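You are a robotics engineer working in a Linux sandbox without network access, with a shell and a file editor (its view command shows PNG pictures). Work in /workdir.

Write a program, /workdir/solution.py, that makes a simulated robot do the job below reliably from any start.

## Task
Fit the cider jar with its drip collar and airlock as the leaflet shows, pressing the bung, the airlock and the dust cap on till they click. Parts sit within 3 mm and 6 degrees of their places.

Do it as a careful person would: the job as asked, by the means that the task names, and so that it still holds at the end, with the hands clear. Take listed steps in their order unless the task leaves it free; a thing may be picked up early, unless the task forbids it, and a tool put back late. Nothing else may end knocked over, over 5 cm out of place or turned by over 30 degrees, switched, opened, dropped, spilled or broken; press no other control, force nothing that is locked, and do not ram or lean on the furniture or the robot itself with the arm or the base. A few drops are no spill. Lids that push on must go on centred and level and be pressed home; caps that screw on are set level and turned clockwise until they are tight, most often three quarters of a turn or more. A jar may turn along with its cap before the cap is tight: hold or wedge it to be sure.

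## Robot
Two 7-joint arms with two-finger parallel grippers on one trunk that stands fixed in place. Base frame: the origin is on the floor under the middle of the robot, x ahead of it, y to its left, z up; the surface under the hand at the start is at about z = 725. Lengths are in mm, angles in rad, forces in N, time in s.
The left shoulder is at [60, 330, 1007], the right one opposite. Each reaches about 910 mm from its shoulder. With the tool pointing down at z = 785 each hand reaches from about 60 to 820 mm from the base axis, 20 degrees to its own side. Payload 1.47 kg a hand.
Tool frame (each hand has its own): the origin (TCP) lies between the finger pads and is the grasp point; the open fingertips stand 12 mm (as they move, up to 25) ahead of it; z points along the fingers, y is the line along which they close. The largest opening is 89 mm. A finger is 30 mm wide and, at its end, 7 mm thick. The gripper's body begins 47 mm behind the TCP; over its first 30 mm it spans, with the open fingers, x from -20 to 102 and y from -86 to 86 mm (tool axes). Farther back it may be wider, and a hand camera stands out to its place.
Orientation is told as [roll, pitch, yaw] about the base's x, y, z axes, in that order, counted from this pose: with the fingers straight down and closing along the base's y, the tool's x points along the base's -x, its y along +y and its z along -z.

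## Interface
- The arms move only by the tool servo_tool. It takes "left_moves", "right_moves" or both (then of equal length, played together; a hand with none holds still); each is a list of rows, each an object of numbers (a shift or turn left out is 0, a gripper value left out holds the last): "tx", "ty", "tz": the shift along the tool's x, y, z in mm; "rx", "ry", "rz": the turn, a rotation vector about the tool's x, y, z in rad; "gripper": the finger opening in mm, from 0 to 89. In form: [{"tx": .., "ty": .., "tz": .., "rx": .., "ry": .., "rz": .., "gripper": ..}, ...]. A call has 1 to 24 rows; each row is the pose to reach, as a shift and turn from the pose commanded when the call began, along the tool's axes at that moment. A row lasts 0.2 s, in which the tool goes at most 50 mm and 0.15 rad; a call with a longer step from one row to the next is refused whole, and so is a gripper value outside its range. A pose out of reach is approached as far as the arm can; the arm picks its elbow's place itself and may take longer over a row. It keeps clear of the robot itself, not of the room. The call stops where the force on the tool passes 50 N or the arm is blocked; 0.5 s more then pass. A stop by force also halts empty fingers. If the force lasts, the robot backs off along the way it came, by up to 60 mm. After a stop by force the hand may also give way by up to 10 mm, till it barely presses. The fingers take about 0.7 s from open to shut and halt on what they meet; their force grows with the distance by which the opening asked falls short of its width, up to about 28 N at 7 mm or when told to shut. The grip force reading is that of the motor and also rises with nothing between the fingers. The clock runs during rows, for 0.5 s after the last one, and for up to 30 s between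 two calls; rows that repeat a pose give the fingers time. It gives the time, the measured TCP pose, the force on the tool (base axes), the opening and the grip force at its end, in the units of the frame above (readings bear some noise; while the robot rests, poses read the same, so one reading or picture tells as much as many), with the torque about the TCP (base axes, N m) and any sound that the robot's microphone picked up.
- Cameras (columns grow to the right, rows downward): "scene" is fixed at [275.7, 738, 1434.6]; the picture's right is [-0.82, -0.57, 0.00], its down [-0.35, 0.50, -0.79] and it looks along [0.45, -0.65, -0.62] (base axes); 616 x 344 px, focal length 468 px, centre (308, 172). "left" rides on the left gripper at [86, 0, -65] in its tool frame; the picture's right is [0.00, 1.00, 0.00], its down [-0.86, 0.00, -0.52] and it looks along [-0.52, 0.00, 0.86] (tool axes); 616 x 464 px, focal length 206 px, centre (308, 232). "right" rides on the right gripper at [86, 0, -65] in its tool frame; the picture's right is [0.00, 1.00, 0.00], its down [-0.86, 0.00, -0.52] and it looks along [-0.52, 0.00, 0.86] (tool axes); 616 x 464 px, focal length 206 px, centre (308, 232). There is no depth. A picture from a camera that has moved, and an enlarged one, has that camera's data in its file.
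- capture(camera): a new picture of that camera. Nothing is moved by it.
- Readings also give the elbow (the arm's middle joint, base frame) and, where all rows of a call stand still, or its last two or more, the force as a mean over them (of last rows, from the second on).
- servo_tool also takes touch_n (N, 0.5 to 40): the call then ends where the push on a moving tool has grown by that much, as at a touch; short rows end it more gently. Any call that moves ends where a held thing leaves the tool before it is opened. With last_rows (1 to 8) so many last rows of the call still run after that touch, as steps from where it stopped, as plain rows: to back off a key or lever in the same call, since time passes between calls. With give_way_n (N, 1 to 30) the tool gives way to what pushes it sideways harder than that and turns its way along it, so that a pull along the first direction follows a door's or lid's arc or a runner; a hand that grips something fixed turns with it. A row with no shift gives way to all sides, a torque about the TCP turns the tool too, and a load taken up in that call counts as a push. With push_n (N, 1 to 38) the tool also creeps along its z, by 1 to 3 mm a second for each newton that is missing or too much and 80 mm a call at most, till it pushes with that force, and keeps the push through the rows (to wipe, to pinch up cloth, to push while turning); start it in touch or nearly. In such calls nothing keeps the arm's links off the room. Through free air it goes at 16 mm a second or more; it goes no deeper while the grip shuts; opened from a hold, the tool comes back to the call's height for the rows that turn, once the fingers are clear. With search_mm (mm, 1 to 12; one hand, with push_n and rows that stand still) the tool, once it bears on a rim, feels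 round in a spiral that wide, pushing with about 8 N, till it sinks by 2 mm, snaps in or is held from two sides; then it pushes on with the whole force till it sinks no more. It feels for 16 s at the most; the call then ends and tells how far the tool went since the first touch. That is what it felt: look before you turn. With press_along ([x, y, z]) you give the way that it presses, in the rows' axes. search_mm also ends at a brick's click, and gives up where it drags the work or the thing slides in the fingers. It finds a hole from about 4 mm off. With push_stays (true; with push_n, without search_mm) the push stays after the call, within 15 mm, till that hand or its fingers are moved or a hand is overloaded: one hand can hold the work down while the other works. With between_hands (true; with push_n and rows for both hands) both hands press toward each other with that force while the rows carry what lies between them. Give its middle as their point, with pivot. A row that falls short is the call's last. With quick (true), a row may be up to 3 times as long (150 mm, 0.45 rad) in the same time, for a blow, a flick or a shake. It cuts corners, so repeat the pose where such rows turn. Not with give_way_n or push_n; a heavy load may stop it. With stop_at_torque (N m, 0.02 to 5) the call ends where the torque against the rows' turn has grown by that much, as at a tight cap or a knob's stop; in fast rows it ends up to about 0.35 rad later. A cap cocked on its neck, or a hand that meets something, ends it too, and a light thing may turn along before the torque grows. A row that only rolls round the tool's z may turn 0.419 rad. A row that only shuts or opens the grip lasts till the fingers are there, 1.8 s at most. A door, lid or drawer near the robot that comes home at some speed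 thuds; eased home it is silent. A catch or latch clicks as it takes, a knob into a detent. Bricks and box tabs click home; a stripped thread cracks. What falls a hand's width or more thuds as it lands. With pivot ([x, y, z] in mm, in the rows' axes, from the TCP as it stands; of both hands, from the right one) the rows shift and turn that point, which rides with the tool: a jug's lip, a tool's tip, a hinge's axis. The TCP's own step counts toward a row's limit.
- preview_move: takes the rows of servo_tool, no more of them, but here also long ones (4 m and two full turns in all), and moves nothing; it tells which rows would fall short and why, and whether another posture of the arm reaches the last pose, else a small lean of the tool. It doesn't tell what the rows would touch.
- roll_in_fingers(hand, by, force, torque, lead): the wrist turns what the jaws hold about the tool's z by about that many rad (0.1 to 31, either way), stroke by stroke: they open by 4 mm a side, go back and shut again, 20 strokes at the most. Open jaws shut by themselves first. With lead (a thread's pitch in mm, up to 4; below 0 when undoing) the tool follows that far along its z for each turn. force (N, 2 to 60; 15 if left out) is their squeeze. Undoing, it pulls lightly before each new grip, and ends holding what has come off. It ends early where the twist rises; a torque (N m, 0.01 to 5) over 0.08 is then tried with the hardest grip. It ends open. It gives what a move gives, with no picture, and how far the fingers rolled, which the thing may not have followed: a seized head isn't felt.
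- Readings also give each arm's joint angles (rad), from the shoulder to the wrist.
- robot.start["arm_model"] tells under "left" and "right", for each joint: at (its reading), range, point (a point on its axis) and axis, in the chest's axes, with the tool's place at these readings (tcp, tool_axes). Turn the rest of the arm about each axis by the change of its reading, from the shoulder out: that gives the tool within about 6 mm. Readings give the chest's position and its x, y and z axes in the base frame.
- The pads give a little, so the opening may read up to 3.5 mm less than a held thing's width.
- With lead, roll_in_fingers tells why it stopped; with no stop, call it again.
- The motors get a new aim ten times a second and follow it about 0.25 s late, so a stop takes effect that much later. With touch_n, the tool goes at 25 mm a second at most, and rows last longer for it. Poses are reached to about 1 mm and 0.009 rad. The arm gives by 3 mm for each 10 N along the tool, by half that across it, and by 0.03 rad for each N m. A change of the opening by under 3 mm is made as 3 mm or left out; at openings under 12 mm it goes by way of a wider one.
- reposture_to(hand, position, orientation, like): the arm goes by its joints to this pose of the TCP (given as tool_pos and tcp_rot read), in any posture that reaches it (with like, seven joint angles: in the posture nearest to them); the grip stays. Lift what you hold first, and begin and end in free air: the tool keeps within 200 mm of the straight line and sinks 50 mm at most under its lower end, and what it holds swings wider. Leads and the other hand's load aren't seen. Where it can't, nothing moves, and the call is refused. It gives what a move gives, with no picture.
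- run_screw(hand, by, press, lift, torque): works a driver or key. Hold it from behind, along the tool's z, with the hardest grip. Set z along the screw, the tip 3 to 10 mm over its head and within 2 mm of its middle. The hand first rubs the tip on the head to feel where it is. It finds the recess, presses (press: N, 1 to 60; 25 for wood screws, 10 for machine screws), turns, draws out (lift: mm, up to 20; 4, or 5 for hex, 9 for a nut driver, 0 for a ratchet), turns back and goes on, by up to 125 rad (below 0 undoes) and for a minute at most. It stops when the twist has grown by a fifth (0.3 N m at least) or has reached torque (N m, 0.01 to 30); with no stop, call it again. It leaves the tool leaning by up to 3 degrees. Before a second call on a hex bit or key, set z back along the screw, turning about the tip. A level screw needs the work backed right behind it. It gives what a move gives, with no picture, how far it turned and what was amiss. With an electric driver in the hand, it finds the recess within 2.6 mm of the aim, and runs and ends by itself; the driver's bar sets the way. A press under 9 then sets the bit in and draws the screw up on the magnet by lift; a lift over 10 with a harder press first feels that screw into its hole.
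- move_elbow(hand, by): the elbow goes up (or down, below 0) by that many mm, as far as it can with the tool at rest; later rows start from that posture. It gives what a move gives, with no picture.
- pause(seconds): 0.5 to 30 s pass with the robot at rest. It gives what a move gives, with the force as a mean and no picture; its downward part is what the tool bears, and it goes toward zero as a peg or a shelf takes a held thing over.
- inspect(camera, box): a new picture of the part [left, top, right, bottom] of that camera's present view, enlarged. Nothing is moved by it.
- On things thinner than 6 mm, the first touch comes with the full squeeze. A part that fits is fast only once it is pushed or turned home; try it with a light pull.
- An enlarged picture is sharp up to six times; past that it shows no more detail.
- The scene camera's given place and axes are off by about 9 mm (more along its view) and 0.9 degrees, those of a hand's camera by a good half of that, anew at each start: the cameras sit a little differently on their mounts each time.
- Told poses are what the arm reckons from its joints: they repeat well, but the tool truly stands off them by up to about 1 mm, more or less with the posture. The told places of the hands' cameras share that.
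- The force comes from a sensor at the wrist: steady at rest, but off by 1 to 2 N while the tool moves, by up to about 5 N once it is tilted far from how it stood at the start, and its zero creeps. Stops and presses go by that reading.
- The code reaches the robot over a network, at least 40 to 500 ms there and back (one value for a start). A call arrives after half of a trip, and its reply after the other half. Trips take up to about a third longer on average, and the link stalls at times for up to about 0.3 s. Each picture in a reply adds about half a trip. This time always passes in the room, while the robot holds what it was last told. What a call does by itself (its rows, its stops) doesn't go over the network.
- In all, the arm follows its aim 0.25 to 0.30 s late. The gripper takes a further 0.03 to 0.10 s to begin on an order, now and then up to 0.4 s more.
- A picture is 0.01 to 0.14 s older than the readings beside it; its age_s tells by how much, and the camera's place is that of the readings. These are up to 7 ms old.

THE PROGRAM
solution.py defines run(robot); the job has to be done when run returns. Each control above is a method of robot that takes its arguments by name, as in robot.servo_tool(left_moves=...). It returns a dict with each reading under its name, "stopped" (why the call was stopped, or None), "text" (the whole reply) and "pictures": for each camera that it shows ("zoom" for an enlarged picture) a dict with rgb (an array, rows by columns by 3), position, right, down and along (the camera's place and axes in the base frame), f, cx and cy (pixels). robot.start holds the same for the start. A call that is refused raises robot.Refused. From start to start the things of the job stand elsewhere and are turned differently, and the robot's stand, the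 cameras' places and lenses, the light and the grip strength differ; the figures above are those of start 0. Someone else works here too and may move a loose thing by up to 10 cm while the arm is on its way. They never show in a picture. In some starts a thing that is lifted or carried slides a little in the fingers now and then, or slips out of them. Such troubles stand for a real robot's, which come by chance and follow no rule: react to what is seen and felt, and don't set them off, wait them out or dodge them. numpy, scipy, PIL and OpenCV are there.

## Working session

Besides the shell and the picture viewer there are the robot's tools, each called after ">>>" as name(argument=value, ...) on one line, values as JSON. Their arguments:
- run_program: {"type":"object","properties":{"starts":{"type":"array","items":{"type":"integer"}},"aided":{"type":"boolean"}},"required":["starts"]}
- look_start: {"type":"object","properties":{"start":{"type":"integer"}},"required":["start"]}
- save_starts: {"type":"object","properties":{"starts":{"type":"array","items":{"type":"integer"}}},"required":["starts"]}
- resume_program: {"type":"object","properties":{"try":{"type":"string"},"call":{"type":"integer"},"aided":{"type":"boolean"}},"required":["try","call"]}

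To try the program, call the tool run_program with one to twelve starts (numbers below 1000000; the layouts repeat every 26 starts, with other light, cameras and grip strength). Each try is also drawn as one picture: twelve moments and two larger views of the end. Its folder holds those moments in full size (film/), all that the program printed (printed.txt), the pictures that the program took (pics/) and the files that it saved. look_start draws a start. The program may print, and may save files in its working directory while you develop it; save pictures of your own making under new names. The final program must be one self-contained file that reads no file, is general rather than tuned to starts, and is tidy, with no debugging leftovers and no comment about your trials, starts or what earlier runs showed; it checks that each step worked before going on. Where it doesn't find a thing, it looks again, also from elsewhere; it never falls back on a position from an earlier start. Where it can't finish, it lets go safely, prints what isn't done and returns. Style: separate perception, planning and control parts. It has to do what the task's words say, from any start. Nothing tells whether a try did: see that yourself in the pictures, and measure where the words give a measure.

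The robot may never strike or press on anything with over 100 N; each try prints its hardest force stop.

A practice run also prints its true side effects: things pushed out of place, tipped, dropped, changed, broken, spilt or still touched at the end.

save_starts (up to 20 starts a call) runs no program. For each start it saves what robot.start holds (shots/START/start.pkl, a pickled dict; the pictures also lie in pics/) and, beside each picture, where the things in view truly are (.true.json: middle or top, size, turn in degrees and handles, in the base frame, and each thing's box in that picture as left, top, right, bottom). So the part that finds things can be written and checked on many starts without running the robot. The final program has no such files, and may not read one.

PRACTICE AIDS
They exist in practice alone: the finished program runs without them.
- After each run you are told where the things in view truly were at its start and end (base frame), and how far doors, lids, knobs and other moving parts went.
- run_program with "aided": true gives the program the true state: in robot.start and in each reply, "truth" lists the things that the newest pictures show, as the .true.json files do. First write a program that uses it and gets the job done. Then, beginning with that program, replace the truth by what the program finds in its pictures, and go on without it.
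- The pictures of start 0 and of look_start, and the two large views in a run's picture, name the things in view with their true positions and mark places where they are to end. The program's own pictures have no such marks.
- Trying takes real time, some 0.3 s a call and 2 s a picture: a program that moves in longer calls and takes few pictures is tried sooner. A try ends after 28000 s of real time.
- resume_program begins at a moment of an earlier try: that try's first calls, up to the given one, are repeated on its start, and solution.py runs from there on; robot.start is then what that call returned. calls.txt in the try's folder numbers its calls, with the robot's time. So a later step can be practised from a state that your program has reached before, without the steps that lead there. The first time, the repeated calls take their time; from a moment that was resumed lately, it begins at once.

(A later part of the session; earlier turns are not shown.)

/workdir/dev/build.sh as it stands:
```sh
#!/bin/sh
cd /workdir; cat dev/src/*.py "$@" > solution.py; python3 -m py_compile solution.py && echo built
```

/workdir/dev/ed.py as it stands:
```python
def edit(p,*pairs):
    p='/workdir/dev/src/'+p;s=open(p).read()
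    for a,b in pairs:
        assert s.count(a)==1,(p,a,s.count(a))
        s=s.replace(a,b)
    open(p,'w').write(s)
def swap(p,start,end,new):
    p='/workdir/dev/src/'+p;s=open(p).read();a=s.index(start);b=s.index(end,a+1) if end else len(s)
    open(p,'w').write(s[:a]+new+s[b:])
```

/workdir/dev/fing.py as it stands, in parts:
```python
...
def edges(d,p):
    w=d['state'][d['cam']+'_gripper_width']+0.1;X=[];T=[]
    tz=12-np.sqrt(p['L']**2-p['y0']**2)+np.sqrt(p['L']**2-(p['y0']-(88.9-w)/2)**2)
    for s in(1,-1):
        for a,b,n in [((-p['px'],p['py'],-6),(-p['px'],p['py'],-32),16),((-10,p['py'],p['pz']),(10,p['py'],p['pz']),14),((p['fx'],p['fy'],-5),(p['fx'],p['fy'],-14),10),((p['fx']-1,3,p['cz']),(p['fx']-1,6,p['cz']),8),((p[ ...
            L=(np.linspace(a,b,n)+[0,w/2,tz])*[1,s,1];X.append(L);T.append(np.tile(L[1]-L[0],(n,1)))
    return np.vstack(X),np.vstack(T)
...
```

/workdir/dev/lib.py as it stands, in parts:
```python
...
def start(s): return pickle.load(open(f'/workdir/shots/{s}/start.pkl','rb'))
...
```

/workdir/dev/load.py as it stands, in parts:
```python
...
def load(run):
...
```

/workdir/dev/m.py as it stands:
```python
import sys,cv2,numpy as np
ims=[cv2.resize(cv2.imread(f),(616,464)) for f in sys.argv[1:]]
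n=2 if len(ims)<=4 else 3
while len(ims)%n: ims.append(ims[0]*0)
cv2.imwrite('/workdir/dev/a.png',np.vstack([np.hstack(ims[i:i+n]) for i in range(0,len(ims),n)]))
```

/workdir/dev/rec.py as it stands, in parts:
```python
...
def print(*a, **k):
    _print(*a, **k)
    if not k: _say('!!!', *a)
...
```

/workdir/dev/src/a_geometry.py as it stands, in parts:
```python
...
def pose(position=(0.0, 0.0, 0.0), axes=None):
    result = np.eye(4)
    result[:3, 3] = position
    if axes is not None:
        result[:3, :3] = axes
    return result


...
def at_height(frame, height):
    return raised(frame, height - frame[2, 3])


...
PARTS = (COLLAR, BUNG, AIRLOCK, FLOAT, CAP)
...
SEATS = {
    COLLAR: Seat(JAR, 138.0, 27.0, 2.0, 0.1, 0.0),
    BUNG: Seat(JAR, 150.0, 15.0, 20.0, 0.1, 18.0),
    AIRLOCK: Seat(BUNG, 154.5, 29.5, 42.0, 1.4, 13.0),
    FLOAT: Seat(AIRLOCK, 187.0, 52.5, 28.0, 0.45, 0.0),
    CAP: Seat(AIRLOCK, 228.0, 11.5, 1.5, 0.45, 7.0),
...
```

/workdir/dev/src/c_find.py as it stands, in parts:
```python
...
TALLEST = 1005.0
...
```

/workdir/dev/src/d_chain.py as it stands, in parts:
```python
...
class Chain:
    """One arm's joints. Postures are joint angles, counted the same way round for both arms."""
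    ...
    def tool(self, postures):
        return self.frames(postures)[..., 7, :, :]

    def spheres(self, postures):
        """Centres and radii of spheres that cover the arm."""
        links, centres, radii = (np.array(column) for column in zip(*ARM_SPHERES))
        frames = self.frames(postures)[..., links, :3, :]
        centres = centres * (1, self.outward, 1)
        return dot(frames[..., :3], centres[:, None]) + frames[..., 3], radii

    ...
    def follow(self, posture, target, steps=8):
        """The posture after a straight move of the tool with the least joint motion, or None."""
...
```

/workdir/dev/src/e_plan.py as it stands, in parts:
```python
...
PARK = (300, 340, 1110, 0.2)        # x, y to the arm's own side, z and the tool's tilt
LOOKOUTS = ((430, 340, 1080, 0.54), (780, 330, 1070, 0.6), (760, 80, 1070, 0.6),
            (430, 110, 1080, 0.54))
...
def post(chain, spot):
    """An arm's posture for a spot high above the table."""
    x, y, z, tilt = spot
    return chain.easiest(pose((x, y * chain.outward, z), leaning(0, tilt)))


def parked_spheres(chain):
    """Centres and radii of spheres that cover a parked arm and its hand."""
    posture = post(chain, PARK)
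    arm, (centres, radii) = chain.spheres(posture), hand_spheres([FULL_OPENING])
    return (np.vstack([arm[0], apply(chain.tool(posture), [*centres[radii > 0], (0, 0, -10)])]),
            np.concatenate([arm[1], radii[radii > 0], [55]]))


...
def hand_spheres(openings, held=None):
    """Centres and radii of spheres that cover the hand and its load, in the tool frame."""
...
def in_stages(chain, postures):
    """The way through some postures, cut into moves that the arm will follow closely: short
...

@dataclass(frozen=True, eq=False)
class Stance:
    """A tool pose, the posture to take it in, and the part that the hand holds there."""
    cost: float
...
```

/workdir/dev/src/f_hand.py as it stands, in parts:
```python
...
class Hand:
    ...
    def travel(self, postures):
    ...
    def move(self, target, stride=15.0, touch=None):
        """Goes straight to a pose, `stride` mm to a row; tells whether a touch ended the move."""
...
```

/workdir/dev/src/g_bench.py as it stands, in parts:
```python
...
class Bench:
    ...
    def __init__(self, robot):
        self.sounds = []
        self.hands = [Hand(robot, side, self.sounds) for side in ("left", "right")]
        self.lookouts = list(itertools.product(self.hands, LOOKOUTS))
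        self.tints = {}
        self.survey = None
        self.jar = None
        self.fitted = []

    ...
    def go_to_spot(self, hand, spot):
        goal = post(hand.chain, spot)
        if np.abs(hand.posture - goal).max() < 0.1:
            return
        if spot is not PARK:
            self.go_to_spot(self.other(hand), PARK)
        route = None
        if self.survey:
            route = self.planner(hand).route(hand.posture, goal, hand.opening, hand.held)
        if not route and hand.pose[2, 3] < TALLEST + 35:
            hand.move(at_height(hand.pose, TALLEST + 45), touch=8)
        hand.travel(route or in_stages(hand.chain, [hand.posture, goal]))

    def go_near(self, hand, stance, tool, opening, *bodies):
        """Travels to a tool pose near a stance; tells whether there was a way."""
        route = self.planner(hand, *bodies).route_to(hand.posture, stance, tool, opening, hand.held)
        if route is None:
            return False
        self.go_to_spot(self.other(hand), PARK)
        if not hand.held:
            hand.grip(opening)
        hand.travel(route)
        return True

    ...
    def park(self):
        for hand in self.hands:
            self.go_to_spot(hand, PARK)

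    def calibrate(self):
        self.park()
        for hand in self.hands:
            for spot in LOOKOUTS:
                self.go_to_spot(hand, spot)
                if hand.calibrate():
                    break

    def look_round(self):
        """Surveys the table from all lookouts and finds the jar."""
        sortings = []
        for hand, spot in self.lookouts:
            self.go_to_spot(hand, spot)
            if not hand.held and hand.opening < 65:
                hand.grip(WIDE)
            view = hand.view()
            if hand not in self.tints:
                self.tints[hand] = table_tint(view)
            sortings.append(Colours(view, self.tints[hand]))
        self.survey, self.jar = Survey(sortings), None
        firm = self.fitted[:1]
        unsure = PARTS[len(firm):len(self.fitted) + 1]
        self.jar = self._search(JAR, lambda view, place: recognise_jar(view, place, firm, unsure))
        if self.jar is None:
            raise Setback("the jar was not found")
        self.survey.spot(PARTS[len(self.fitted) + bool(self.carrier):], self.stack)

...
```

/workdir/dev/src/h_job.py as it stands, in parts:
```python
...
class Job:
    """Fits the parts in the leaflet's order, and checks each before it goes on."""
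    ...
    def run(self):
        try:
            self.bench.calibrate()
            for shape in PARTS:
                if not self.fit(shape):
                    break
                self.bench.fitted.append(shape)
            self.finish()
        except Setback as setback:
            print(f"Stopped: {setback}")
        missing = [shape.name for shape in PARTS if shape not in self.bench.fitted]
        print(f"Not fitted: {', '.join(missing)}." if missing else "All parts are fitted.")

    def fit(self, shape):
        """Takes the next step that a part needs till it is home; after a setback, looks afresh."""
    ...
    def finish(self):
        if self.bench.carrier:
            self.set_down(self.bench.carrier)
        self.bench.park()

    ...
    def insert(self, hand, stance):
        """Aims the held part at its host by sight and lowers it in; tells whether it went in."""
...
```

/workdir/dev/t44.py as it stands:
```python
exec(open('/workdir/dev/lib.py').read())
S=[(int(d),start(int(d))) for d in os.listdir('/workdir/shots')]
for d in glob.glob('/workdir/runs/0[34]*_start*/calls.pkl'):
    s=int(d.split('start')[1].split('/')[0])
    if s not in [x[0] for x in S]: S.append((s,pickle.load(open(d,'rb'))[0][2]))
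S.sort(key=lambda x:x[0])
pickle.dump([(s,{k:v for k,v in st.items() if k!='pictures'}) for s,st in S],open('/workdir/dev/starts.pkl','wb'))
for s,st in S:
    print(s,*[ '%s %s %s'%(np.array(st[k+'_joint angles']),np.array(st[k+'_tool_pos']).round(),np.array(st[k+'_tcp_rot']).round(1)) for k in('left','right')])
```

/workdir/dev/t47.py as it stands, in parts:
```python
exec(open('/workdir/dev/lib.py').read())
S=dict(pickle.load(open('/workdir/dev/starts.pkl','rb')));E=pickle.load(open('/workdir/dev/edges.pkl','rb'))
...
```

```bash
cd /workdir; cat > /tmp/e.py <<'EOF'
import sys,glob; sys.path.insert(0,'/workdir/dev'); from ed import *
edit('e_plan.py',
("""def parked_spheres(chain):
""","""def squared(posture):
    \"\"\"A posture bent as another is, but straight ahead of the shoulder with the elbow tucked in.\"\"\"
    return posture * (0, 1, 0, 1, 0, 1, 0.5)


def parked_spheres(chain):
"""))
edit('g_bench.py',
("""        hand.travel(route or in_stages(hand.chain, [hand.posture, goal]))
""","""        hand.travel(route or in_stages(hand.chain, [hand.posture, goal]))
"""),
("""        self.lookouts = list(itertools.product(self.hands, LOOKOUTS))
""","""        self.lookouts = list(itertools.product(self.hands, LOOKOUTS))
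        self.ready = False
"""),
("""        if not route and hand.pose[2, 3] < TALLEST + 35:
            hand.move(at_height(hand.pose, TALLEST + 45), touch=8)
        hand.travel(route or in_stages(hand.chain, [hand.posture, goal]))
""","""        if not route:
            self._rise(hand)
        hand.travel(route or in_stages(hand.chain, [hand.posture, goal]))

    @staticmethod
    def _rise(hand):
        if hand.pose[2, 3] < TALLEST + 35:
            hand.move(at_height(hand.pose, TALLEST + 45), touch=8)
"""),
("""    def calibrate(self):
        self.park()
        for hand in self.hands:
            for spot in LOOKOUTS:
                self.go_to_spot(hand, spot)
                if hand.calibrate():
                    break
""","""    def get_ready(self):
        \"\"\"Parks the arms, their elbows kept off the unseen room, and calibrates the cameras.\"\"\"
        for hand in self.hands:
            self._rise(hand)
            way = [hand.posture, squared(hand.posture), post(hand.chain, PARK)]
            hand.travel(in_stages(hand.chain, way))
        for hand in self.hands:
            for spot in LOOKOUTS:
                self.go_to_spot(hand, spot)
                if hand.calibrate():
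                    break
        self.ready = True
"""),
("""        sortings = []
        for hand, spot in self.lookouts:
""","""        if not self.ready:
            self.get_ready()
        sortings = []
        for hand, spot in self.lookouts:
"""))
edit('h_job.py',("""            self.bench.calibrate()
""",""))
EOF
python3 /tmp/e.py; cat dev/s_drop.py | head -50; awk '{print}' runs/042_start1051/calls.txt | sed -n 120,175p | tr '\n' ';'
```

```text
# scenario: drop each part once, turned any way
_pick0 = Job.pick; _dropped = set(); _WHICH = PARTS[1:]
def _pick1(self, hand, grasp):
    r = _pick0(self, hand, grasp)
    if r: return r
    held = hand.held; shape = held.shape; bench = self.bench
    if shape in _dropped or shape not in _WHICH: return
    _dropped.add(shape)
    rng = np.random.default_rng(int(abs(hand.robot.start['left_tool_pos'][0] * 10 + hand.robot.start['pictures']['left']['f'] * 1000)) + PARTS.index(shape) + 7)
    planner = bench.planner(hand); places = planner.obstacles.free_places(hand.pose[:3, 3], 5); w = 2 * shape.radius
    for _ in range(150):
        axis = unit(rng.normal(size=3))
        if axis[2] > (0.9 if shape is AIRLOCK else -0.1): continue
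        c = np.append(places[rng.integers(5)] + rng.uniform(-40, 40, 2), TABLE + rng.uniform(45, 90))
        body = Body(shape, c - axis * shape.height / 2, axis); tools = [t for t in (holding(held, body, az) for az in AZIMUTHS) if t[2, 2] < 0.5]
        st = planner.stances(tools, [held] * len(tools), (w, w + PLAY))
        if st and bench.go_near(hand, st[0], st[0].tool, hand.opening): break
    _say('DROP', shape.name, hand.held.moved(hand.pose).centre, hand.held.moved(hand.pose).axis)
    hand.held = None; hand.grip(FULL_OPENING); raise Setback('dropped on purpose')
Job.pick = _pick1
_fetch0 = Job.fetch; _shoved = set()
def _fetch1(self, body):
    if body.shape in _dropped and body.shape in (AIRLOCK, FLOAT) and body.shape not in _shoved and body.tilt > 1:
        _shoved.add(body.shape); return self.shove(body)
    return _fetch0(self, body)
Job.fetch = _fetch1
120 176.9 s inspect;121 178.4 s servo_tool;122 179.6 s servo_tool;123 181.5 s servo_tool;124 183.1 s servo_tool;125 184.7 s reposture_to;126 187.1 s reposture_to;127 188.8 s reposture_to;128 190.5 s reposture_to;129 191.5 s servo_tool;130 191.6 s capture;131 194.1 s reposture_to;132 196.3 s reposture_to;133 196.6 s capture;134 198.1 s reposture_to;135 198.2 s capture;136 200.6 s reposture_to;137 202.1 s reposture_to;138 202.2 s capture;139 203.7 s reposture_to;140 205.0 s reposture_to;141 207.4 s reposture_to;142 208.6 s servo_tool;143 208.7 s capture;144 210.5 s reposture_to;145 212.8 s reposture_to;146 212.9 s capture;147 214.6 s reposture_to;148 214.7 s capture;149 217.1 s reposture_to;150 218.6 s reposture_to;151 218.7 s capture;152 221.6 s reposture_to;153 222.9 s reposture_to;154 224.4 s reposture_to;155 225.7 s reposture_to;156 225.8 s inspect;157 229.3 s reposture_to;158 230.6 s reposture_to;159 232.4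 s reposture_to;160 234.8 s reposture_to;161 235.0 s inspect;162 237.3 s inspect;163 241.6 s reposture_to;164 243.3 s reposture_to;165 245.8 s reposture_to;166 247.7 s reposture_to;167 247.8 s inspect;168 252.7 s reposture_to;169 254.3 s reposture_to;170 256.8 s reposture_to;171 258.4 s reposture_to;172 258.5 s inspect;173 262.9 s reposture_to;174 264.5 s reposture_to;175 267.1 s reposture_to;
```

>>> save_starts(starts=[2002,2004,2005,2007,2010,2012,2014,2031,2033,2036,2038,2040,2057,2059,2062,2064,2066,2083,2085,2088])

```text
shots/2002: start.pkl, pics/000_scene.true.json, pics/000_right.true.json, pics/000_left.true.json
shots/2004: start.pkl, pics/000_scene.true.json, pics/000_right.true.json, pics/000_left.true.json
shots/2005: start.pkl, pics/000_scene.true.json, pics/000_right.true.json, pics/000_left.true.json
shots/2007: start.pkl, pics/000_scene.true.json, pics/000_right.true.json, pics/000_left.true.json
shots/2010: start.pkl, pics/000_scene.true.json, pics/000_right.true.json, pics/000_left.true.json
shots/2012: start.pkl, pics/000_scene.true.json, pics/000_right.true.json, pics/000_left.true.json
shots/2014: start.pkl, pics/000_scene.true.json, pics/000_right.true.json, pics/000_left.true.json
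shots/2031: start.pkl, pics/000_scene.true.json, pics/000_right.true.json, pics/000_left.true.json
shots/2033: start.pkl, pics/000_scene.true.json, pics/000_right.true.json, pics/000_left.true.json
shots/2036: start.pkl, pics/000_scene.true.json, pics/000_right.true.json, pics/000_left.true.json
shots/2038: start.pkl, pics/000_scene.true.json, pics/000_right.true.json, pics/000_left.true.json
shots/2040: start.pkl, pics/000_scene.true.json, pics/000_right.true.json, pics/000_left.true.json
shots/2057: start.pkl, pics/000_scene.true.json, pics/000_right.true.json, pics/000_left.true.json
shots/2059: start.pkl, pics/000_scene.true.json, pics/000_right.true.json, pics/000_left.true.json
shots/2062: start.pkl, pics/000_scene.true.json, pics/000_right.true.json, pics/000_left.true.json
shots/2064: start.pkl, pics/000_scene.true.json, pics/000_right.true.json, pics/000_left.true.json
shots/2066: start.pkl, pics/000_scene.true.json, pics/000_right.true.json, pics/000_left.true.json
shots/2083: start.pkl, pics/000_scene.true.json, pics/000_right.true.json, pics/000_left.true.json
shots/2085: start.pkl, pics/000_scene.true.json, pics/000_right.true.json, pics/000_left.true.json
shots/2088: start.pkl, pics/000_scene.true.json, pics/000_right.true.json, pics/000_left.true.json
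```

>>> save_starts(starts=[2100,2101,2102,2103,2104,2105,2106,2107,2108,2109,2110,2111,2112,2113,2114,2115,2116,2117,2118,2119])

```text
shots/2100: start.pkl, pics/000_scene.true.json, pics/000_right.true.json, pics/000_left.true.json
shots/2101: start.pkl, pics/000_scene.true.json, pics/000_right.true.json, pics/000_left.true.json
shots/2102: start.pkl, pics/000_scene.true.json, pics/000_right.true.json, pics/000_left.true.json
shots/2103: start.pkl, pics/000_scene.true.json, pics/000_right.true.json, pics/000_left.true.json
shots/2104: start.pkl, pics/000_scene.true.json, pics/000_right.true.json, pics/000_left.true.json
shots/2105: start.pkl, pics/000_scene.true.json, pics/000_right.true.json, pics/000_left.true.json
shots/2106: start.pkl, pics/000_scene.true.json, pics/000_right.true.json, pics/000_left.true.json
shots/2107: start.pkl, pics/000_scene.true.json, pics/000_right.true.json, pics/000_left.true.json
shots/2108: start.pkl, pics/000_scene.true.json, pics/000_right.true.json, pics/000_left.true.json
shots/2109: start.pkl, pics/000_scene.true.json, pics/000_right.true.json, pics/000_left.true.json
shots/2110: start.pkl, pics/000_scene.true.json, pics/000_right.true.json, pics/000_left.true.json
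shots/2111: start.pkl, pics/000_scene.true.json, pics/000_right.true.json, pics/000_left.true.json
shots/2112: start.pkl, pics/000_scene.true.json, pics/000_right.true.json, pics/000_left.true.json
shots/2113: start.pkl, pics/000_scene.true.json, pics/000_right.true.json, pics/000_left.true.json
shots/2114: start.pkl, pics/000_scene.true.json, pics/000_right.true.json, pics/000_left.true.json
shots/2115: start.pkl, pics/000_scene.true.json, pics/000_right.true.json, pics/000_left.true.json
shots/2116: start.pkl, pics/000_scene.true.json, pics/000_right.true.json, pics/000_left.true.json
shots/2117: start.pkl, pics/000_scene.true.json, pics/000_right.true.json, pics/000_left.true.json
shots/2118: start.pkl, pics/000_scene.true.json, pics/000_right.true.json, pics/000_left.true.json
shots/2119: start.pkl, pics/000_scene.true.json, pics/000_right.true.json, pics/000_left.true.json
```

>>> save_starts(starts=[2120,2121,2122,2123,2124,2125,2126,2127,2128,2129,2130,2131,2132,2133,2134,2135,2136,2137,2138,2139])

```text
shots/2120: start.pkl, pics/000_scene.true.json, pics/000_right.true.json, pics/000_left.true.json
shots/2121: start.pkl, pics/000_scene.true.json, pics/000_right.true.json, pics/000_left.true.json
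shots/2122: start.pkl, pics/000_scene.true.json, pics/000_right.true.json, pics/000_left.true.json
shots/2123: start.pkl, pics/000_scene.true.json, pics/000_right.true.json, pics/000_left.true.json
shots/2124: start.pkl, pics/000_scene.true.json, pics/000_right.true.json, pics/000_left.true.json
shots/2125: start.pkl, pics/000_scene.true.json, pics/000_right.true.json, pics/000_left.true.json
shots/2126: start.pkl, pics/000_scene.true.json, pics/000_right.true.json, pics/000_left.true.json
shots/2127: start.pkl, pics/000_scene.true.json, pics/000_right.true.json, pics/000_left.true.json
shots/2128: start.pkl, pics/000_scene.true.json, pics/000_right.true.json, pics/000_left.true.json
shots/2129: start.pkl, pics/000_scene.true.json, pics/000_right.true.json, pics/000_left.true.json
shots/2130: start.pkl, pics/000_scene.true.json, pics/000_right.true.json, pics/000_left.true.json
shots/2131: start.pkl, pics/000_scene.true.json, pics/000_right.true.json, pics/000_left.true.json
shots/2132: start.pkl, pics/000_scene.true.json, pics/000_right.true.json, pics/000_left.true.json
shots/2133: start.pkl, pics/000_scene.true.json, pics/000_right.true.json, pics/000_left.true.json
shots/2134: start.pkl, pics/000_scene.true.json, pics/000_right.true.json, pics/000_left.true.json
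shots/2135: start.pkl, pics/000_scene.true.json, pics/000_right.true.json, pics/000_left.true.json
shots/2136: start.pkl, pics/000_scene.true.json, pics/000_right.true.json, pics/000_left.true.json
shots/2137: start.pkl, pics/000_scene.true.json, pics/000_right.true.json, pics/000_left.true.json
shots/2138: start.pkl, pics/000_scene.true.json, pics/000_right.true.json, pics/000_left.true.json
shots/2139: start.pkl, pics/000_scene.true.json, pics/000_right.true.json, pics/000_left.true.json
```

```bash
cd /workdir; sed -i 's/^STARTS=.*/STARTS=sorted(int(x) for x in os.listdir("\/workdir\/shots") if int(x)<1000)/' dev/lib.py; OMP_NUM_THREADS=1 python3 dev/t44.py > /tmp/starts.txt; wc -l /tmp/starts.txt; cat > dev/t48.py <<'EOF'
exec(open('/workdir/dev/lib.py').read())
S=dict(pickle.load(open('/workdir/dev/starts.pkl','rb')));E=pickle.load(open('/workdir/dev/edges.pkl','rb'))
h,hr=hand_spheres([89.])
def allsph(c,qs):
    C,r=c.spheres(qs);T=c.tool(qs);H=h@T[:,:3,:3].transpose(0,2,1)+T[:,None,:3,3]
    return np.concatenate([C,H],1),np.concatenate([r,hr]),T
rows=[]
for s,st in S.items():
  ch={};qs={};path={}
  for side in('left','right'):
    c=ch[side]=Chain(st['arm_model'][side],st['chest position']);q=np.array(st[side+'_joint angles'])*c.signs;qs[side]=q.copy();g=post(c,PARK)
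    if c.tool(q)[2,3]<TALLEST+35:
        q2=c.follow(q,at_height(c.tool(q),TALLEST+45));q=q if q2 is None else q2
    path[side]=np.vstack([np.linspace(q,squared(q),20),np.linspace(squared(q),g,20)])
  for side,o in(('left','right'),('right','left')):
    c=ch[side];P,r,T=allsph(c,path[side]);e=abs(E[s%26][side=='left'][1]);x=(P[...,1]*c.outward+r).max(-1)
    O,ro,_=allsph(ch[o],(qs[o] if side=='left' else path[o][-1])[None])
    d=(np.linalg.norm(P[:,:,None]-O[0],axis=-1)-r[:,None]-ro).min((1,2))
    rows.append((s,side,x.max()-e,x.max()-max(x[0],445),(P[...,2]-r).min(),T[:,0,3].max(),(P[...,0]-r).min(),d.min(),d[0],len(in_stages(c,[path[side][0],path[side][19],path[side][-1]]))))
for k,name,sg in((2,'beyond edge',-1),(3,'beyond ends',-1),(4,'lowest',1),(5,'max x',-1),(6,'min x',1),(7,'other arm',1),(9,'stages',-1)):
    print(name,[(r[0],r[1][0],round(r[k]))+((round(r[8]),) if k==7 else ()) for r in sorted(rows,key=lambda r:sg*r[k])[:6]])
EOF
OMP_NUM_THREADS=1 python3 dev/t48.py
```

```text
118 /tmp/starts.txt
beyond edge [(23, 'r', 37), (75, 'r', 34), (59, 'r', 34), (66, 'r', 30), (58, 'r', 30), (7, 'r', 28)]
beyond ends [(1048, 'r', 10), (73, 'r', 3), (54, 'r', 3), (60, 'r', 3), (16, 'r', 3), (68, 'r', 3)]
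lowest [(64, 'l', 662), (58, 'r', 995), (2010, 'l', 995), (2085, 'l', 995), (58, 'l', 995), (2010, 'r', 995)]
max x [(3, 'r', 610), (2107, 'r', 603), (55, 'r', 597), (2038, 'r', 587), (2119, 'r', 583), (80, 'r', 572)]
min x [(1048, 'r', -230), (1048, 'l', -230), (7, 'r', -230), (2057, 'r', -230), (2109, 'l', -230), (2109, 'r', -230)]
other arm [(2117, 'l', 86, 86), (4, 'l', 92, 92), (2112, 'l', 103, 103), (2122, 'l', 103, 103), (2121, 'l', 104, 104), (1, 'l', 106, 106)]
stages [(64, 'l', 6), (12, 'l', 5), (0, 'l', 4), (0, 'r', 4), (1, 'l', 4), (1, 'r', 4)]
```

```bash
cd /workdir; cat > dev/t49.py <<'EOF'
exec(open('/workdir/dev/lib.py').read())
S=dict(pickle.load(open('/workdir/dev/starts.pkl','rb')))
Q=[]
for s,st in S.items():
  for side in('left','right'):
    c=Chain(st['arm_model'][side],st['chest position']);q=np.array(st[side+'_joint angles'])*c.signs;Q.append(q)
    if abs(q[2])>1.0 or q[1]>0.3 or abs(q[0])>1.6 or abs(q[4])>0.6 or s==64: print(s,side,q,st[side+'_tool_pos'],st[side+'_elbow'],st[side+'_tcp_rot'])
print(np.min(Q,0),np.max(Q,0))
EOF
OMP_NUM_THREADS=1 python3 dev/t49.py
```

```text
2 left [ 1.5  -0.3  -1.    1.77 -0.26  1.54 -2.62] [473.7, 460.1, 1111.4] [100.1, 266.0, 1294.9] [-0.002, 0.0, 0.002]
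12 left [ 1.67 -0.3  -1.34  1.93 -0.3   1.29 -2.71] [515.5, 416.6, 1021.9] [118.0, 261.0, 1291.0] [0.0, 0.0, 0.0]
60 left [ 1.51 -0.43 -1.17  1.9  -0.39  1.43 -2.7 ] [499.3, 380.4, 1057.7] [101.9, 225.0, 1282.0] [0.002, 0.002, 0.002]
62 left [ 1.49 -0.5  -1.05  1.98 -0.43  1.44 -2.59] [474.4, 406.1, 1053.9] [96.1, 209.9, 1277.0] [0.0, 0.0, -0.002]
64 left [ 1.57  0.86 -2.    1.99  0.76  1.59  2.54] [482.7, 347.7, 1032.7] [107.9, 538.2, 1215.0] [0.0, 0.0, 0.004]
64 right [ 0.79 -0.25 -0.12  1.98 -0.03  1.41 -2.46] [382.6, -84.1, 1079.8] [49.0, -350.1, 1304.1] [0.0, 0.0, 0.002]
73 right [ 1.53 -0.86 -0.85  2.04 -0.61  1.72 -2.36] [410.1, -275.6, 1093.2] [92.0, -530.2, 1225.0] [0.0, 0.0, 0.0]
2119 left [-1.28 -0.94  0.9   2.23  0.69  1.61  2.52] [405.2, 347.9, 1031.5] [37.7, 551.2, 1205.9] [0.0, -0.002, 0.0]
2133 left [ 1.41 -0.24 -1.03  1.88 -0.21  1.39 -2.71] [493.2, 440.3, 1063.0] [97.2, 280.2, 1298.1] [-0.002, -0.002, -0.004]
2135 left [ 1.54 -0.34 -1.07  1.88 -0.3   1.43 -2.6 ] [480.3, 454.3, 1070.8] [103.9, 254.0, 1291.0] [0.002, 0.002, 0.0]
[-1.49 -0.94 -2.    1.43 -0.61  1.25 -2.81] [1.67 0.86 0.9  2.28 0.76 1.81 2.83]
```

```bash
cd /workdir; cat > /tmp/e.py <<'EOF'
import sys,glob; sys.path.insert(0,'/workdir/dev'); from ed import *
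swap('e_plan.py','def squared(posture):','def parked_spheres(','')
edit('e_plan.py',
("""@dataclass(frozen=True, eq=False)
class Stance:
""","""def blind_route(chain, start, goal):
    \"\"\"A route between two high postures that asks least of an unseen room: it stays high, and
    swings the arm round before bending it where that keeps the elbow in.\"\"\"
    def drawback(way):
        postures = np.vstack([np.linspace(a, b, 20) for a, b in zip(way, way[1:])])
        centres, radii = chain.spheres(postures)
        dip = max(TALLEST + 25 - chain.tool(postures)[:, 2, 3].min(), 0)
        return (chain.outward * centres[..., 1] + radii).max() + 10 * dip + 12 * len(way)

    swung = np.where(np.arange(7) % 2, start, goal)
    return in_stages(chain, min([start, goal], [start, swung, goal], key=drawback))


@dataclass(frozen=True, eq=False)
class Stance:
"""))
swap('g_bench.py','        if not route:\n            self._rise(hand)','    def go_near(','''        if not route and hand.pose[2, 3] < TALLEST + 35:
            hand.move(at_height(hand.pose, TALLEST + 45), touch=8)
        hand.travel(route or blind_route(hand.chain, hand.posture, goal))

''')
swap('g_bench.py','    def get_ready(self):','    def look_round(','''    def _calibrate(self):
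        self.park()
        for hand in self.hands:
            for spot in LOOKOUTS:
                self.go_to_spot(hand, spot)
                if hand.calibrate():
                    break
        self.calibrated = True

''')
edit('g_bench.py',("""        if not self.ready:
            self.get_ready()
""","""        if not self.calibrated:
            self._calibrate()
"""),("self.ready = False","self.calibrated = False"))
EOF
python3 /tmp/e.py; sed -i 's/    path\[side\]=np.vstack.*/    w=[q]+blind_route(c,q,g);path[side]=np.vstack([np.linspace(a,b,10) for a,b in zip(w,w[1:])])/; s/,len(in_stages(c,\[path.*/,len(path[side])\/\/10))/' dev/t48.py; OMP_NUM_THREADS=1 python3 dev/t48.py; cat >> dev/t48.py <<'EOF'
c=ch['right'];P=[post(c,x) for x in (PARK,*LOOKOUTS)]
for i in range(5): print([(len(blind_route(c,P[i],P[j])),len(in_stages(c,[P[i],P[j]]))) for j in range(5) if i!=j])
EOF
OMP_NUM_THREADS=1 python3 dev/t48.py | tail -5
```

```text
beyond edge [(59, 'r', 42), (7, 'r', 38), (23, 'r', 37), (75, 'r', 34), (66, 'r', 31), (58, 'r', 30)]
beyond ends [(2064, 'r', 19), (2131, 'r', 19), (12, 'r', 18), (2033, 'r', 18), (2083, 'r', 18), (57, 'r', 17)]
lowest [(64, 'l', 884), (58, 'r', 995), (2010, 'l', 995), (2085, 'l', 995), (58, 'l', 995), (2010, 'r', 995)]
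max x [(2107, 'r', 540), (3, 'r', 526), (12, 'l', 515), (2004, 'r', 509), (2038, 'r', 508), (134, 'r', 506)]
min x [(1048, 'r', -230), (1048, 'l', -230), (7, 'r', -230), (2057, 'r', -230), (2109, 'l', -230), (2109, 'r', -230)]
other arm [(2117, 'l', 86, 86), (4, 'l', 92, 92), (2112, 'l', 103, 103), (2122, 'l', 103, 103), (2121, 'l', 104, 104), (1, 'l', 106, 106)]
stages [(24, 'r', 6), (72, 'r', 6), (73, 'l', 6), (134, 'r', 6), (2036, 'r', 6), (2111, 'r', 6)]
[(1, 1), (2, 2), (2, 2), (2, 2)]
[(1, 1), (2, 2), (2, 2), (2, 2)]
[(2, 2), (2, 2), (1, 1), (2, 2)]
[(2, 2), (2, 2), (1, 1), (2, 2)]
[(2, 2), (2, 2), (2, 2), (2, 2)]
```

```bash
cd /workdir; cat > /tmp/e.py <<'EOF'
import sys,glob; sys.path.insert(0,'/workdir/dev'); from ed import *
edit('e_plan.py',
("""    swung = np.where(np.arange(7) % 2, start, goal)
    return in_stages(chain, min([start, goal], [start, swung, goal], key=drawback))
""","""    swung = np.where(np.arange(7) % 2, start, goal)
    lifted = (start + goal) / 2 - (0, 0, 0, 0.7, 0, 0, 0)
    ways = [start, goal], [start, swung, goal], [start, lifted, goal]
    return in_stages(chain, min(ways, key=drawback))
"""),
('''    """A route between two high postures that asks least of an unseen room: it stays high, and
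    swings the arm round before bending it where that keeps the elbow in."""
''','''    """A route between two high postures that asks least of an unseen room: it keeps the hand
    high and the elbow in."""
'''))
EOF
python3 /tmp/e.py; OMP_NUM_THREADS=1 python3 dev/t48.py; cat > dev/s_res.py <<'EOF'


# scenario: resume with some parts already fitted
def _run(robot):
    job = Job(robot); b = job.bench; n = _NFIT
    b.fitted += PARTS[:n]; b.sounds += ['snap'] * sum(SEATS[p].force > 0 for p in PARTS[:n])
    for shape in PARTS[n:]:
        if not job.fit(shape): break
        b.fitted.append(shape)
    job.finish()
EOF
echo '_NFIT = 2; MOST_SETBACKS = 2' > /tmp/n.py; dev/build.sh dev/rec.py dev/s_res.py /tmp/n.py
```

```text
beyond edge [(59, 'r', 42), (7, 'r', 38), (23, 'r', 37), (75, 'r', 34), (66, 'r', 31), (58, 'r', 30)]
beyond ends [(2064, 'r', 19), (2131, 'r', 19), (12, 'r', 18), (2033, 'r', 18), (2083, 'r', 18), (57, 'r', 17)]
lowest [(58, 'r', 995), (2010, 'l', 995), (2085, 'l', 995), (58, 'l', 995), (2010, 'r', 995), (2085, 'r', 995)]
max x [(64, 'l', 549), (2107, 'r', 540), (3, 'r', 526), (12, 'l', 515), (2004, 'r', 509), (2038, 'r', 508)]
min x [(1048, 'r', -230), (1048, 'l', -230), (7, 'r', -230), (2057, 'r', -230), (2109, 'l', -230), (2109, 'r', -230)]
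other arm [(2117, 'l', 86, 86), (4, 'l', 92, 92), (2112, 'l', 103, 103), (2122, 'l', 103, 103), (2121, 'l', 104, 104), (1, 'l', 106, 106)]
stages [(24, 'r', 6), (72, 'r', 6), (73, 'l', 6), (134, 'r', 6), (2036, 'r', 6), (2111, 'r', 6)]
[(1, 1), (2, 2), (2, 2), (2, 2)]
[(1, 1), (2, 2), (2, 2), (2, 2)]
[(2, 2), (2, 2), (1, 1), (2, 2)]
[(2, 2), (2, 2), (1, 1), (2, 2)]
[(2, 2), (2, 2), (2, 2), (2, 2)]
built
```

>>> resume_program(try="042_start1051", call=129, aided=true)

```text
start 1051: the program crashed; ended at 196 s after 3 calls; force stops 0; side effects: none; picture: runs/047_start1051/film.png
truly, at the start (base frame, mm): cider jar middle [485.0, 127.0, 807.0], turned -32.0 degrees; drip collar middle [652.0, 340.0, 733.0], turned -133.0 degrees; float middle [632.0, -87.0, 745.0], turned 164.0 degrees; bung middle [656.0, 85.0, 742.0], turned 98.0 degrees; airlock middle [831.0, -36.0, 743.0], turned -138.0 degrees; dust cap middle [623.0, -202.0, 732.0], turned -119.0 degrees; airlock holder middle [740.0, -140.0, 739.0], turned -90.0 degrees
truly, at the end (base frame, mm): cider jar middle [485.0, 127.0, 807.0], turned -32.0 degrees; drip collar middle [486.0, 127.0, 871.0], turned -164.0 degrees; float middle [632.0, -87.0, 745.0], turned 164.0 degrees; bung middle [485.0, 127.0, 892.0], turned 109.0 degrees; airlock middle [772.0, -74.0, 752.0], turned 40.0 degrees; dust cap middle [623.0, -202.0, 732.0], turned -119.0 degrees
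Traceback (most recent call last):
  File "solution.py", line 2179, in run
    try: _run(_Rec(robot))
         ~~~~^^^^^^^^^^^^^
  File "solution.py", line 2190, in _run
    if not job.fit(shape): break
           ~~~~~~~^^^^^^^
  File "solution.py", line 1827, in fit
    bench.look_round()
    ~~~~~~~~~~~~~~~~^^
  File "solution.py", line 2164, in g
    r = f(self, *a, **k)
  File "solution.py", line 1726, in look_round
    self._calibrate()
    ~~~~~~~~~~~~~~~^^
  File "solution.py", line 1719, in _calibrate
    if hand.calibrate():
       ~~~~~~~~~~~~~~^^
  File "solution.py", line 2164, in g
    r = f(self, *a, **k)
  File "solution.py", line 1630, in calibrate
    pictures.append(self._enlarged(apply(self.pose, (0, 0, 5)), max(65, opening + 15)))
                    ~~~~~~~~~~~~~~^^^^^^^^^^^^^^^^^^^^^^^^^^^^^^^^^^^^^^^^^^^^^^^^^^^^
  File "solution.py", line 1617, in _enlarged
    whole = self.outlook(self.pose)
  File "solution.py", line 1608, in outlook
    picture = taken_from(self.robot.start["pictures"][self.side], tool)
                         ~~~~~~~~~~~~~~~~~~~~~~~~~~~~^^^^^^^^^^^
KeyError: 'left'
```

```bash
cd /workdir; python3 - <<'EOF'
s=open('dev/s_res.py').read()
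s=s.replace("    job = Job(robot);","    for side in ('left', 'right'): robot.start['pictures'][side] = robot.capture(camera=side)['pictures'][side]\n    job = Job(robot);")
open('dev/s_res.py','w').write(s)
EOF
dev/build.sh dev/rec.py dev/s_res.py /tmp/n.py
```

```text
built
```

>>> resume_program(try="042_start1051", call=129, aided=true)

```text
start 1051: the program ran to its end; ended at 433 s after 150 calls; force stops 0; side effects: none; picture: runs/048_start1051/film.png
truly, at the start (base frame, mm): cider jar middle [485.0, 127.0, 807.0], turned -32.0 degrees; drip collar middle [652.0, 340.0, 733.0], turned -133.0 degrees; float middle [632.0, -87.0, 745.0], turned 164.0 degrees; bung middle [656.0, 85.0, 742.0], turned 98.0 degrees; airlock middle [831.0, -36.0, 743.0], turned -138.0 degrees; dust cap middle [623.0, -202.0, 732.0], turned -119.0 degrees; airlock holder middle [740.0, -140.0, 739.0], turned -90.0 degrees
truly, at the end (base frame, mm): cider jar middle [485.0, 127.0, 807.0], turned -32.0 degrees; drip collar middle [486.0, 127.0, 871.0], turned -164.0 degrees; float middle [632.0, -87.0, 745.0], turned 164.0 degrees; bung middle [485.0, 127.0, 892.0], turned 109.0 degrees; airlock middle [772.0, -74.0, 752.0], turned 40.0 degrees; dust cap middle [623.0, -202.0, 732.0], turned -119.0 degrees
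airlock: it was not found
airlock: it was not found
```

```bash
cd /workdir; cut -c1-200 runs/048_start1051/trace.txt | head -40; f=$(ls runs/048_start1051/o*recognise_part.jpg | head -6); python3 dev/m.py $f; python3 -c "
import pickle
L=pickle.load(open('/workdir/runs/048_start1051/calls.pkl','rb'))
print([t for t in L[60][2]['truth'] if 'airlock' in t['name']])"
```

```text
  2 look_round t=192 real 3
  5       grip left 25.0 -> 24.4 0.1
  7       grip left 70.0 -> 69.9 0.0
  8 calibrate True [ 83.01   1.37 -61.81]
 11       grip right 25.0 -> 24.9 0.2
 13       grip right 70.0 -> 69.9 0.0
 14 calibrate True [ 90.99   1.24 -64.55]
 42     recognise_jar cider jar [486.67 127.08 807.5 ] [0. 0. 1.] sup 0.68 n 241 ev 56  ERR [1.67 0.08 0.5 ] 1.7s
 42 find_on_table airlock t=242 real 98
 47     recognise_part airlock [773.5  -73.46 743.5 ] [0.47 0.89 0.  ] sup 0.51 n 221 ev 14  ERR [ 1.5   0.54 -8.5 ] 2.2s
 50     recognise_part airlock [ 362.66 -213.16  743.5 ] [ 0.78 -0.63  0.  ] sup 0.00 n 195 ev -87  ERR [-409.34 -139.16   -8.5 ] 2.3s
 51     recognise_part airlock [367.4  -87.55 743.5 ] [0.07 1.   0.  ] sup 0.00 n 245 ev -110  ERR [-404.6   -13.55   -8.5 ] 2.3s
 56     recognise_part airlock [361.81  42.59 743.5 ] [ 0.5  -0.87  0.  ] sup 0.00 n 221 ev -99  ERR [-410.19  116.59   -8.5 ] 2.4s
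 59     recognise_part airlock [775.58 -71.99 743.5 ] [0.43 0.9  0.  ] sup 0.43 n 287 ev -7  ERR [ 3.58  2.01 -8.5 ] 2.1s
 62     recognise_part airlock [ 371.42 -184.99  743.5 ] [ 0. -1.  0.] sup 0.00 n 253 ev -114  ERR [-400.58 -110.99   -8.5 ] 2.4s
 66     recognise_part airlock [ 341.42 -108.41  743.5 ] [0.91 0.42 0.  ] sup 0.00 n 191 ev -85  ERR [-430.58  -34.41   -8.5 ] 2.3s
 69     recognise_part airlock [399.66  48.28 743.5 ] [-0.83 -0.55  0.  ] sup 0.05 n 152 ev -60  ERR [-372.34  122.28   -8.5 ] 2.1s
 73     recognise_part airlock [772.01 -70.16 743.5 ] [0.53 0.85 0.  ] sup 0.42 n 254 ev -8  ERR [ 0.01  3.84 -8.5 ] 2.1s
 76     recognise_part airlock [ 370.  -200.   767.5] [0. 0. 1.] sup 0.00 n 36 ev -16  ERR [-402.  -126.    15.5] 1.6s
 79     recognise_part airlock [370.41 -89.42 767.5 ] [0. 0. 1.] sup 0.00 n 243 ev -109  ERR [-401.59  -15.42   15.5 ] 2.1s
 82     recognise_part airlock [414.07  46.03 743.5 ] [-0.99 -0.11  0.  ] sup 0.07 n 215 ev -81  ERR [-357.93  120.03   -8.5 ] 2.3s
 82 find_on_jar airlock t=321 real 256
 84       grip left 70.0 -> 69.9 0.0
 87     recognise_on_jar airlock [493.31 126.65 931.5 ] [ 0.28 -0.22  0.93] sup 0.45 n 204 ev 0  ERR [-278.69  200.65  179.5 ] 2.6s
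 87 !!! airlock: it was not found
 87 back_off t=330 real 275
 87 look_round t=330 real 275
114     recognise_jar cider jar [486.79 127.13 807.5 ] [0. 0. 1.] sup 0.70 n 239 ev 59  ERR [1.79 0.13 0.5 ] 0.9s
114 find_on_table airlock t=366 real 350
119     recognise_part airlock [771.41 -74.68 743.5 ] [0.48 0.88 0.  ] sup 0.47 n 222 ev 4  ERR [-0.59 -0.68 -8.5 ] 1.3s
120     recognise_part airlock [ 737.99 -119.37  743.5 ] [1. 0. 0.] sup 0.41 n 280 ev -12  ERR [-34.01 -45.37  -8.5 ] 1.4s
122     recognise_part airlock [1138.34 -297.95  743.5 ] [-0.31 -0.95  0.  ] sup 0.40 n 296 ev -13  ERR [ 366.34 -223.95   -8.5 ] 1.3s
124     recognise_part airlock [1120.62 -410.77  743.5 ] [-0.77 -0.63  0.  ] sup 0.36 n 302 ev -26  ERR [ 348.62 -336.77   -8.5 ] 1.4s
129     recognise_part airlock [775.2  -71.93 743.5 ] [0.43 0.9  0.  ] sup 0.42 n 288 ev -10  ERR [ 3.2   2.07 -8.5 ] 1.4s
130     recognise_part airlock [ 739.91 -122.81  743.5 ] [1. 0. 0.] sup 0.35 n 279 ev -27  ERR [-32.09 -48.81  -8.5 ] 1.3s
135     recognise_part airlock [1128.51 -320.62  743.5 ] [ 0.41 -0.91  0.  ] sup 0.34 n 253 ev -27  ERR [ 356.51 -246.62   -8.5 ] 1.4s
137     recognise_part airlock [1141.02 -359.27  743.5 ] [-0.3  -0.95  0.  ] sup 0.44 n 299 ev -2  ERR [ 369.02 -285.27   -8.5 ] 1.4s
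138     recognise_part airlock [771.28 -70.31 743.5 ] [0.54 0.84 0.  ] sup 0.44 n 255 ev -2  ERR [-0.72  3.69 -8.5 ] 1.4s
139     recognise_part airlock [ 737.4  -117.96  743.5 ] [ 1.   -0.01  0.  ] sup 0.35 n 277 ev -27  ERR [-34.6  -43.96  -8.5 ] 1.6s
144     recognise_part airlock [1084.44 -292.11  743.5 ] [ 0. -1.  0.] sup 0.16 n 254 ev -74  ERR [ 312.44 -218.11   -8.5 ] 1.4s
[{'name': 'airlock', 'centre': [772.0, -74.0, 752.0], 'size': [37.0, 37.0, 85.0], 'yaw': 40.0, 'tilt': 102, 'foot_top_z': [723.0, 780.0]}]
```

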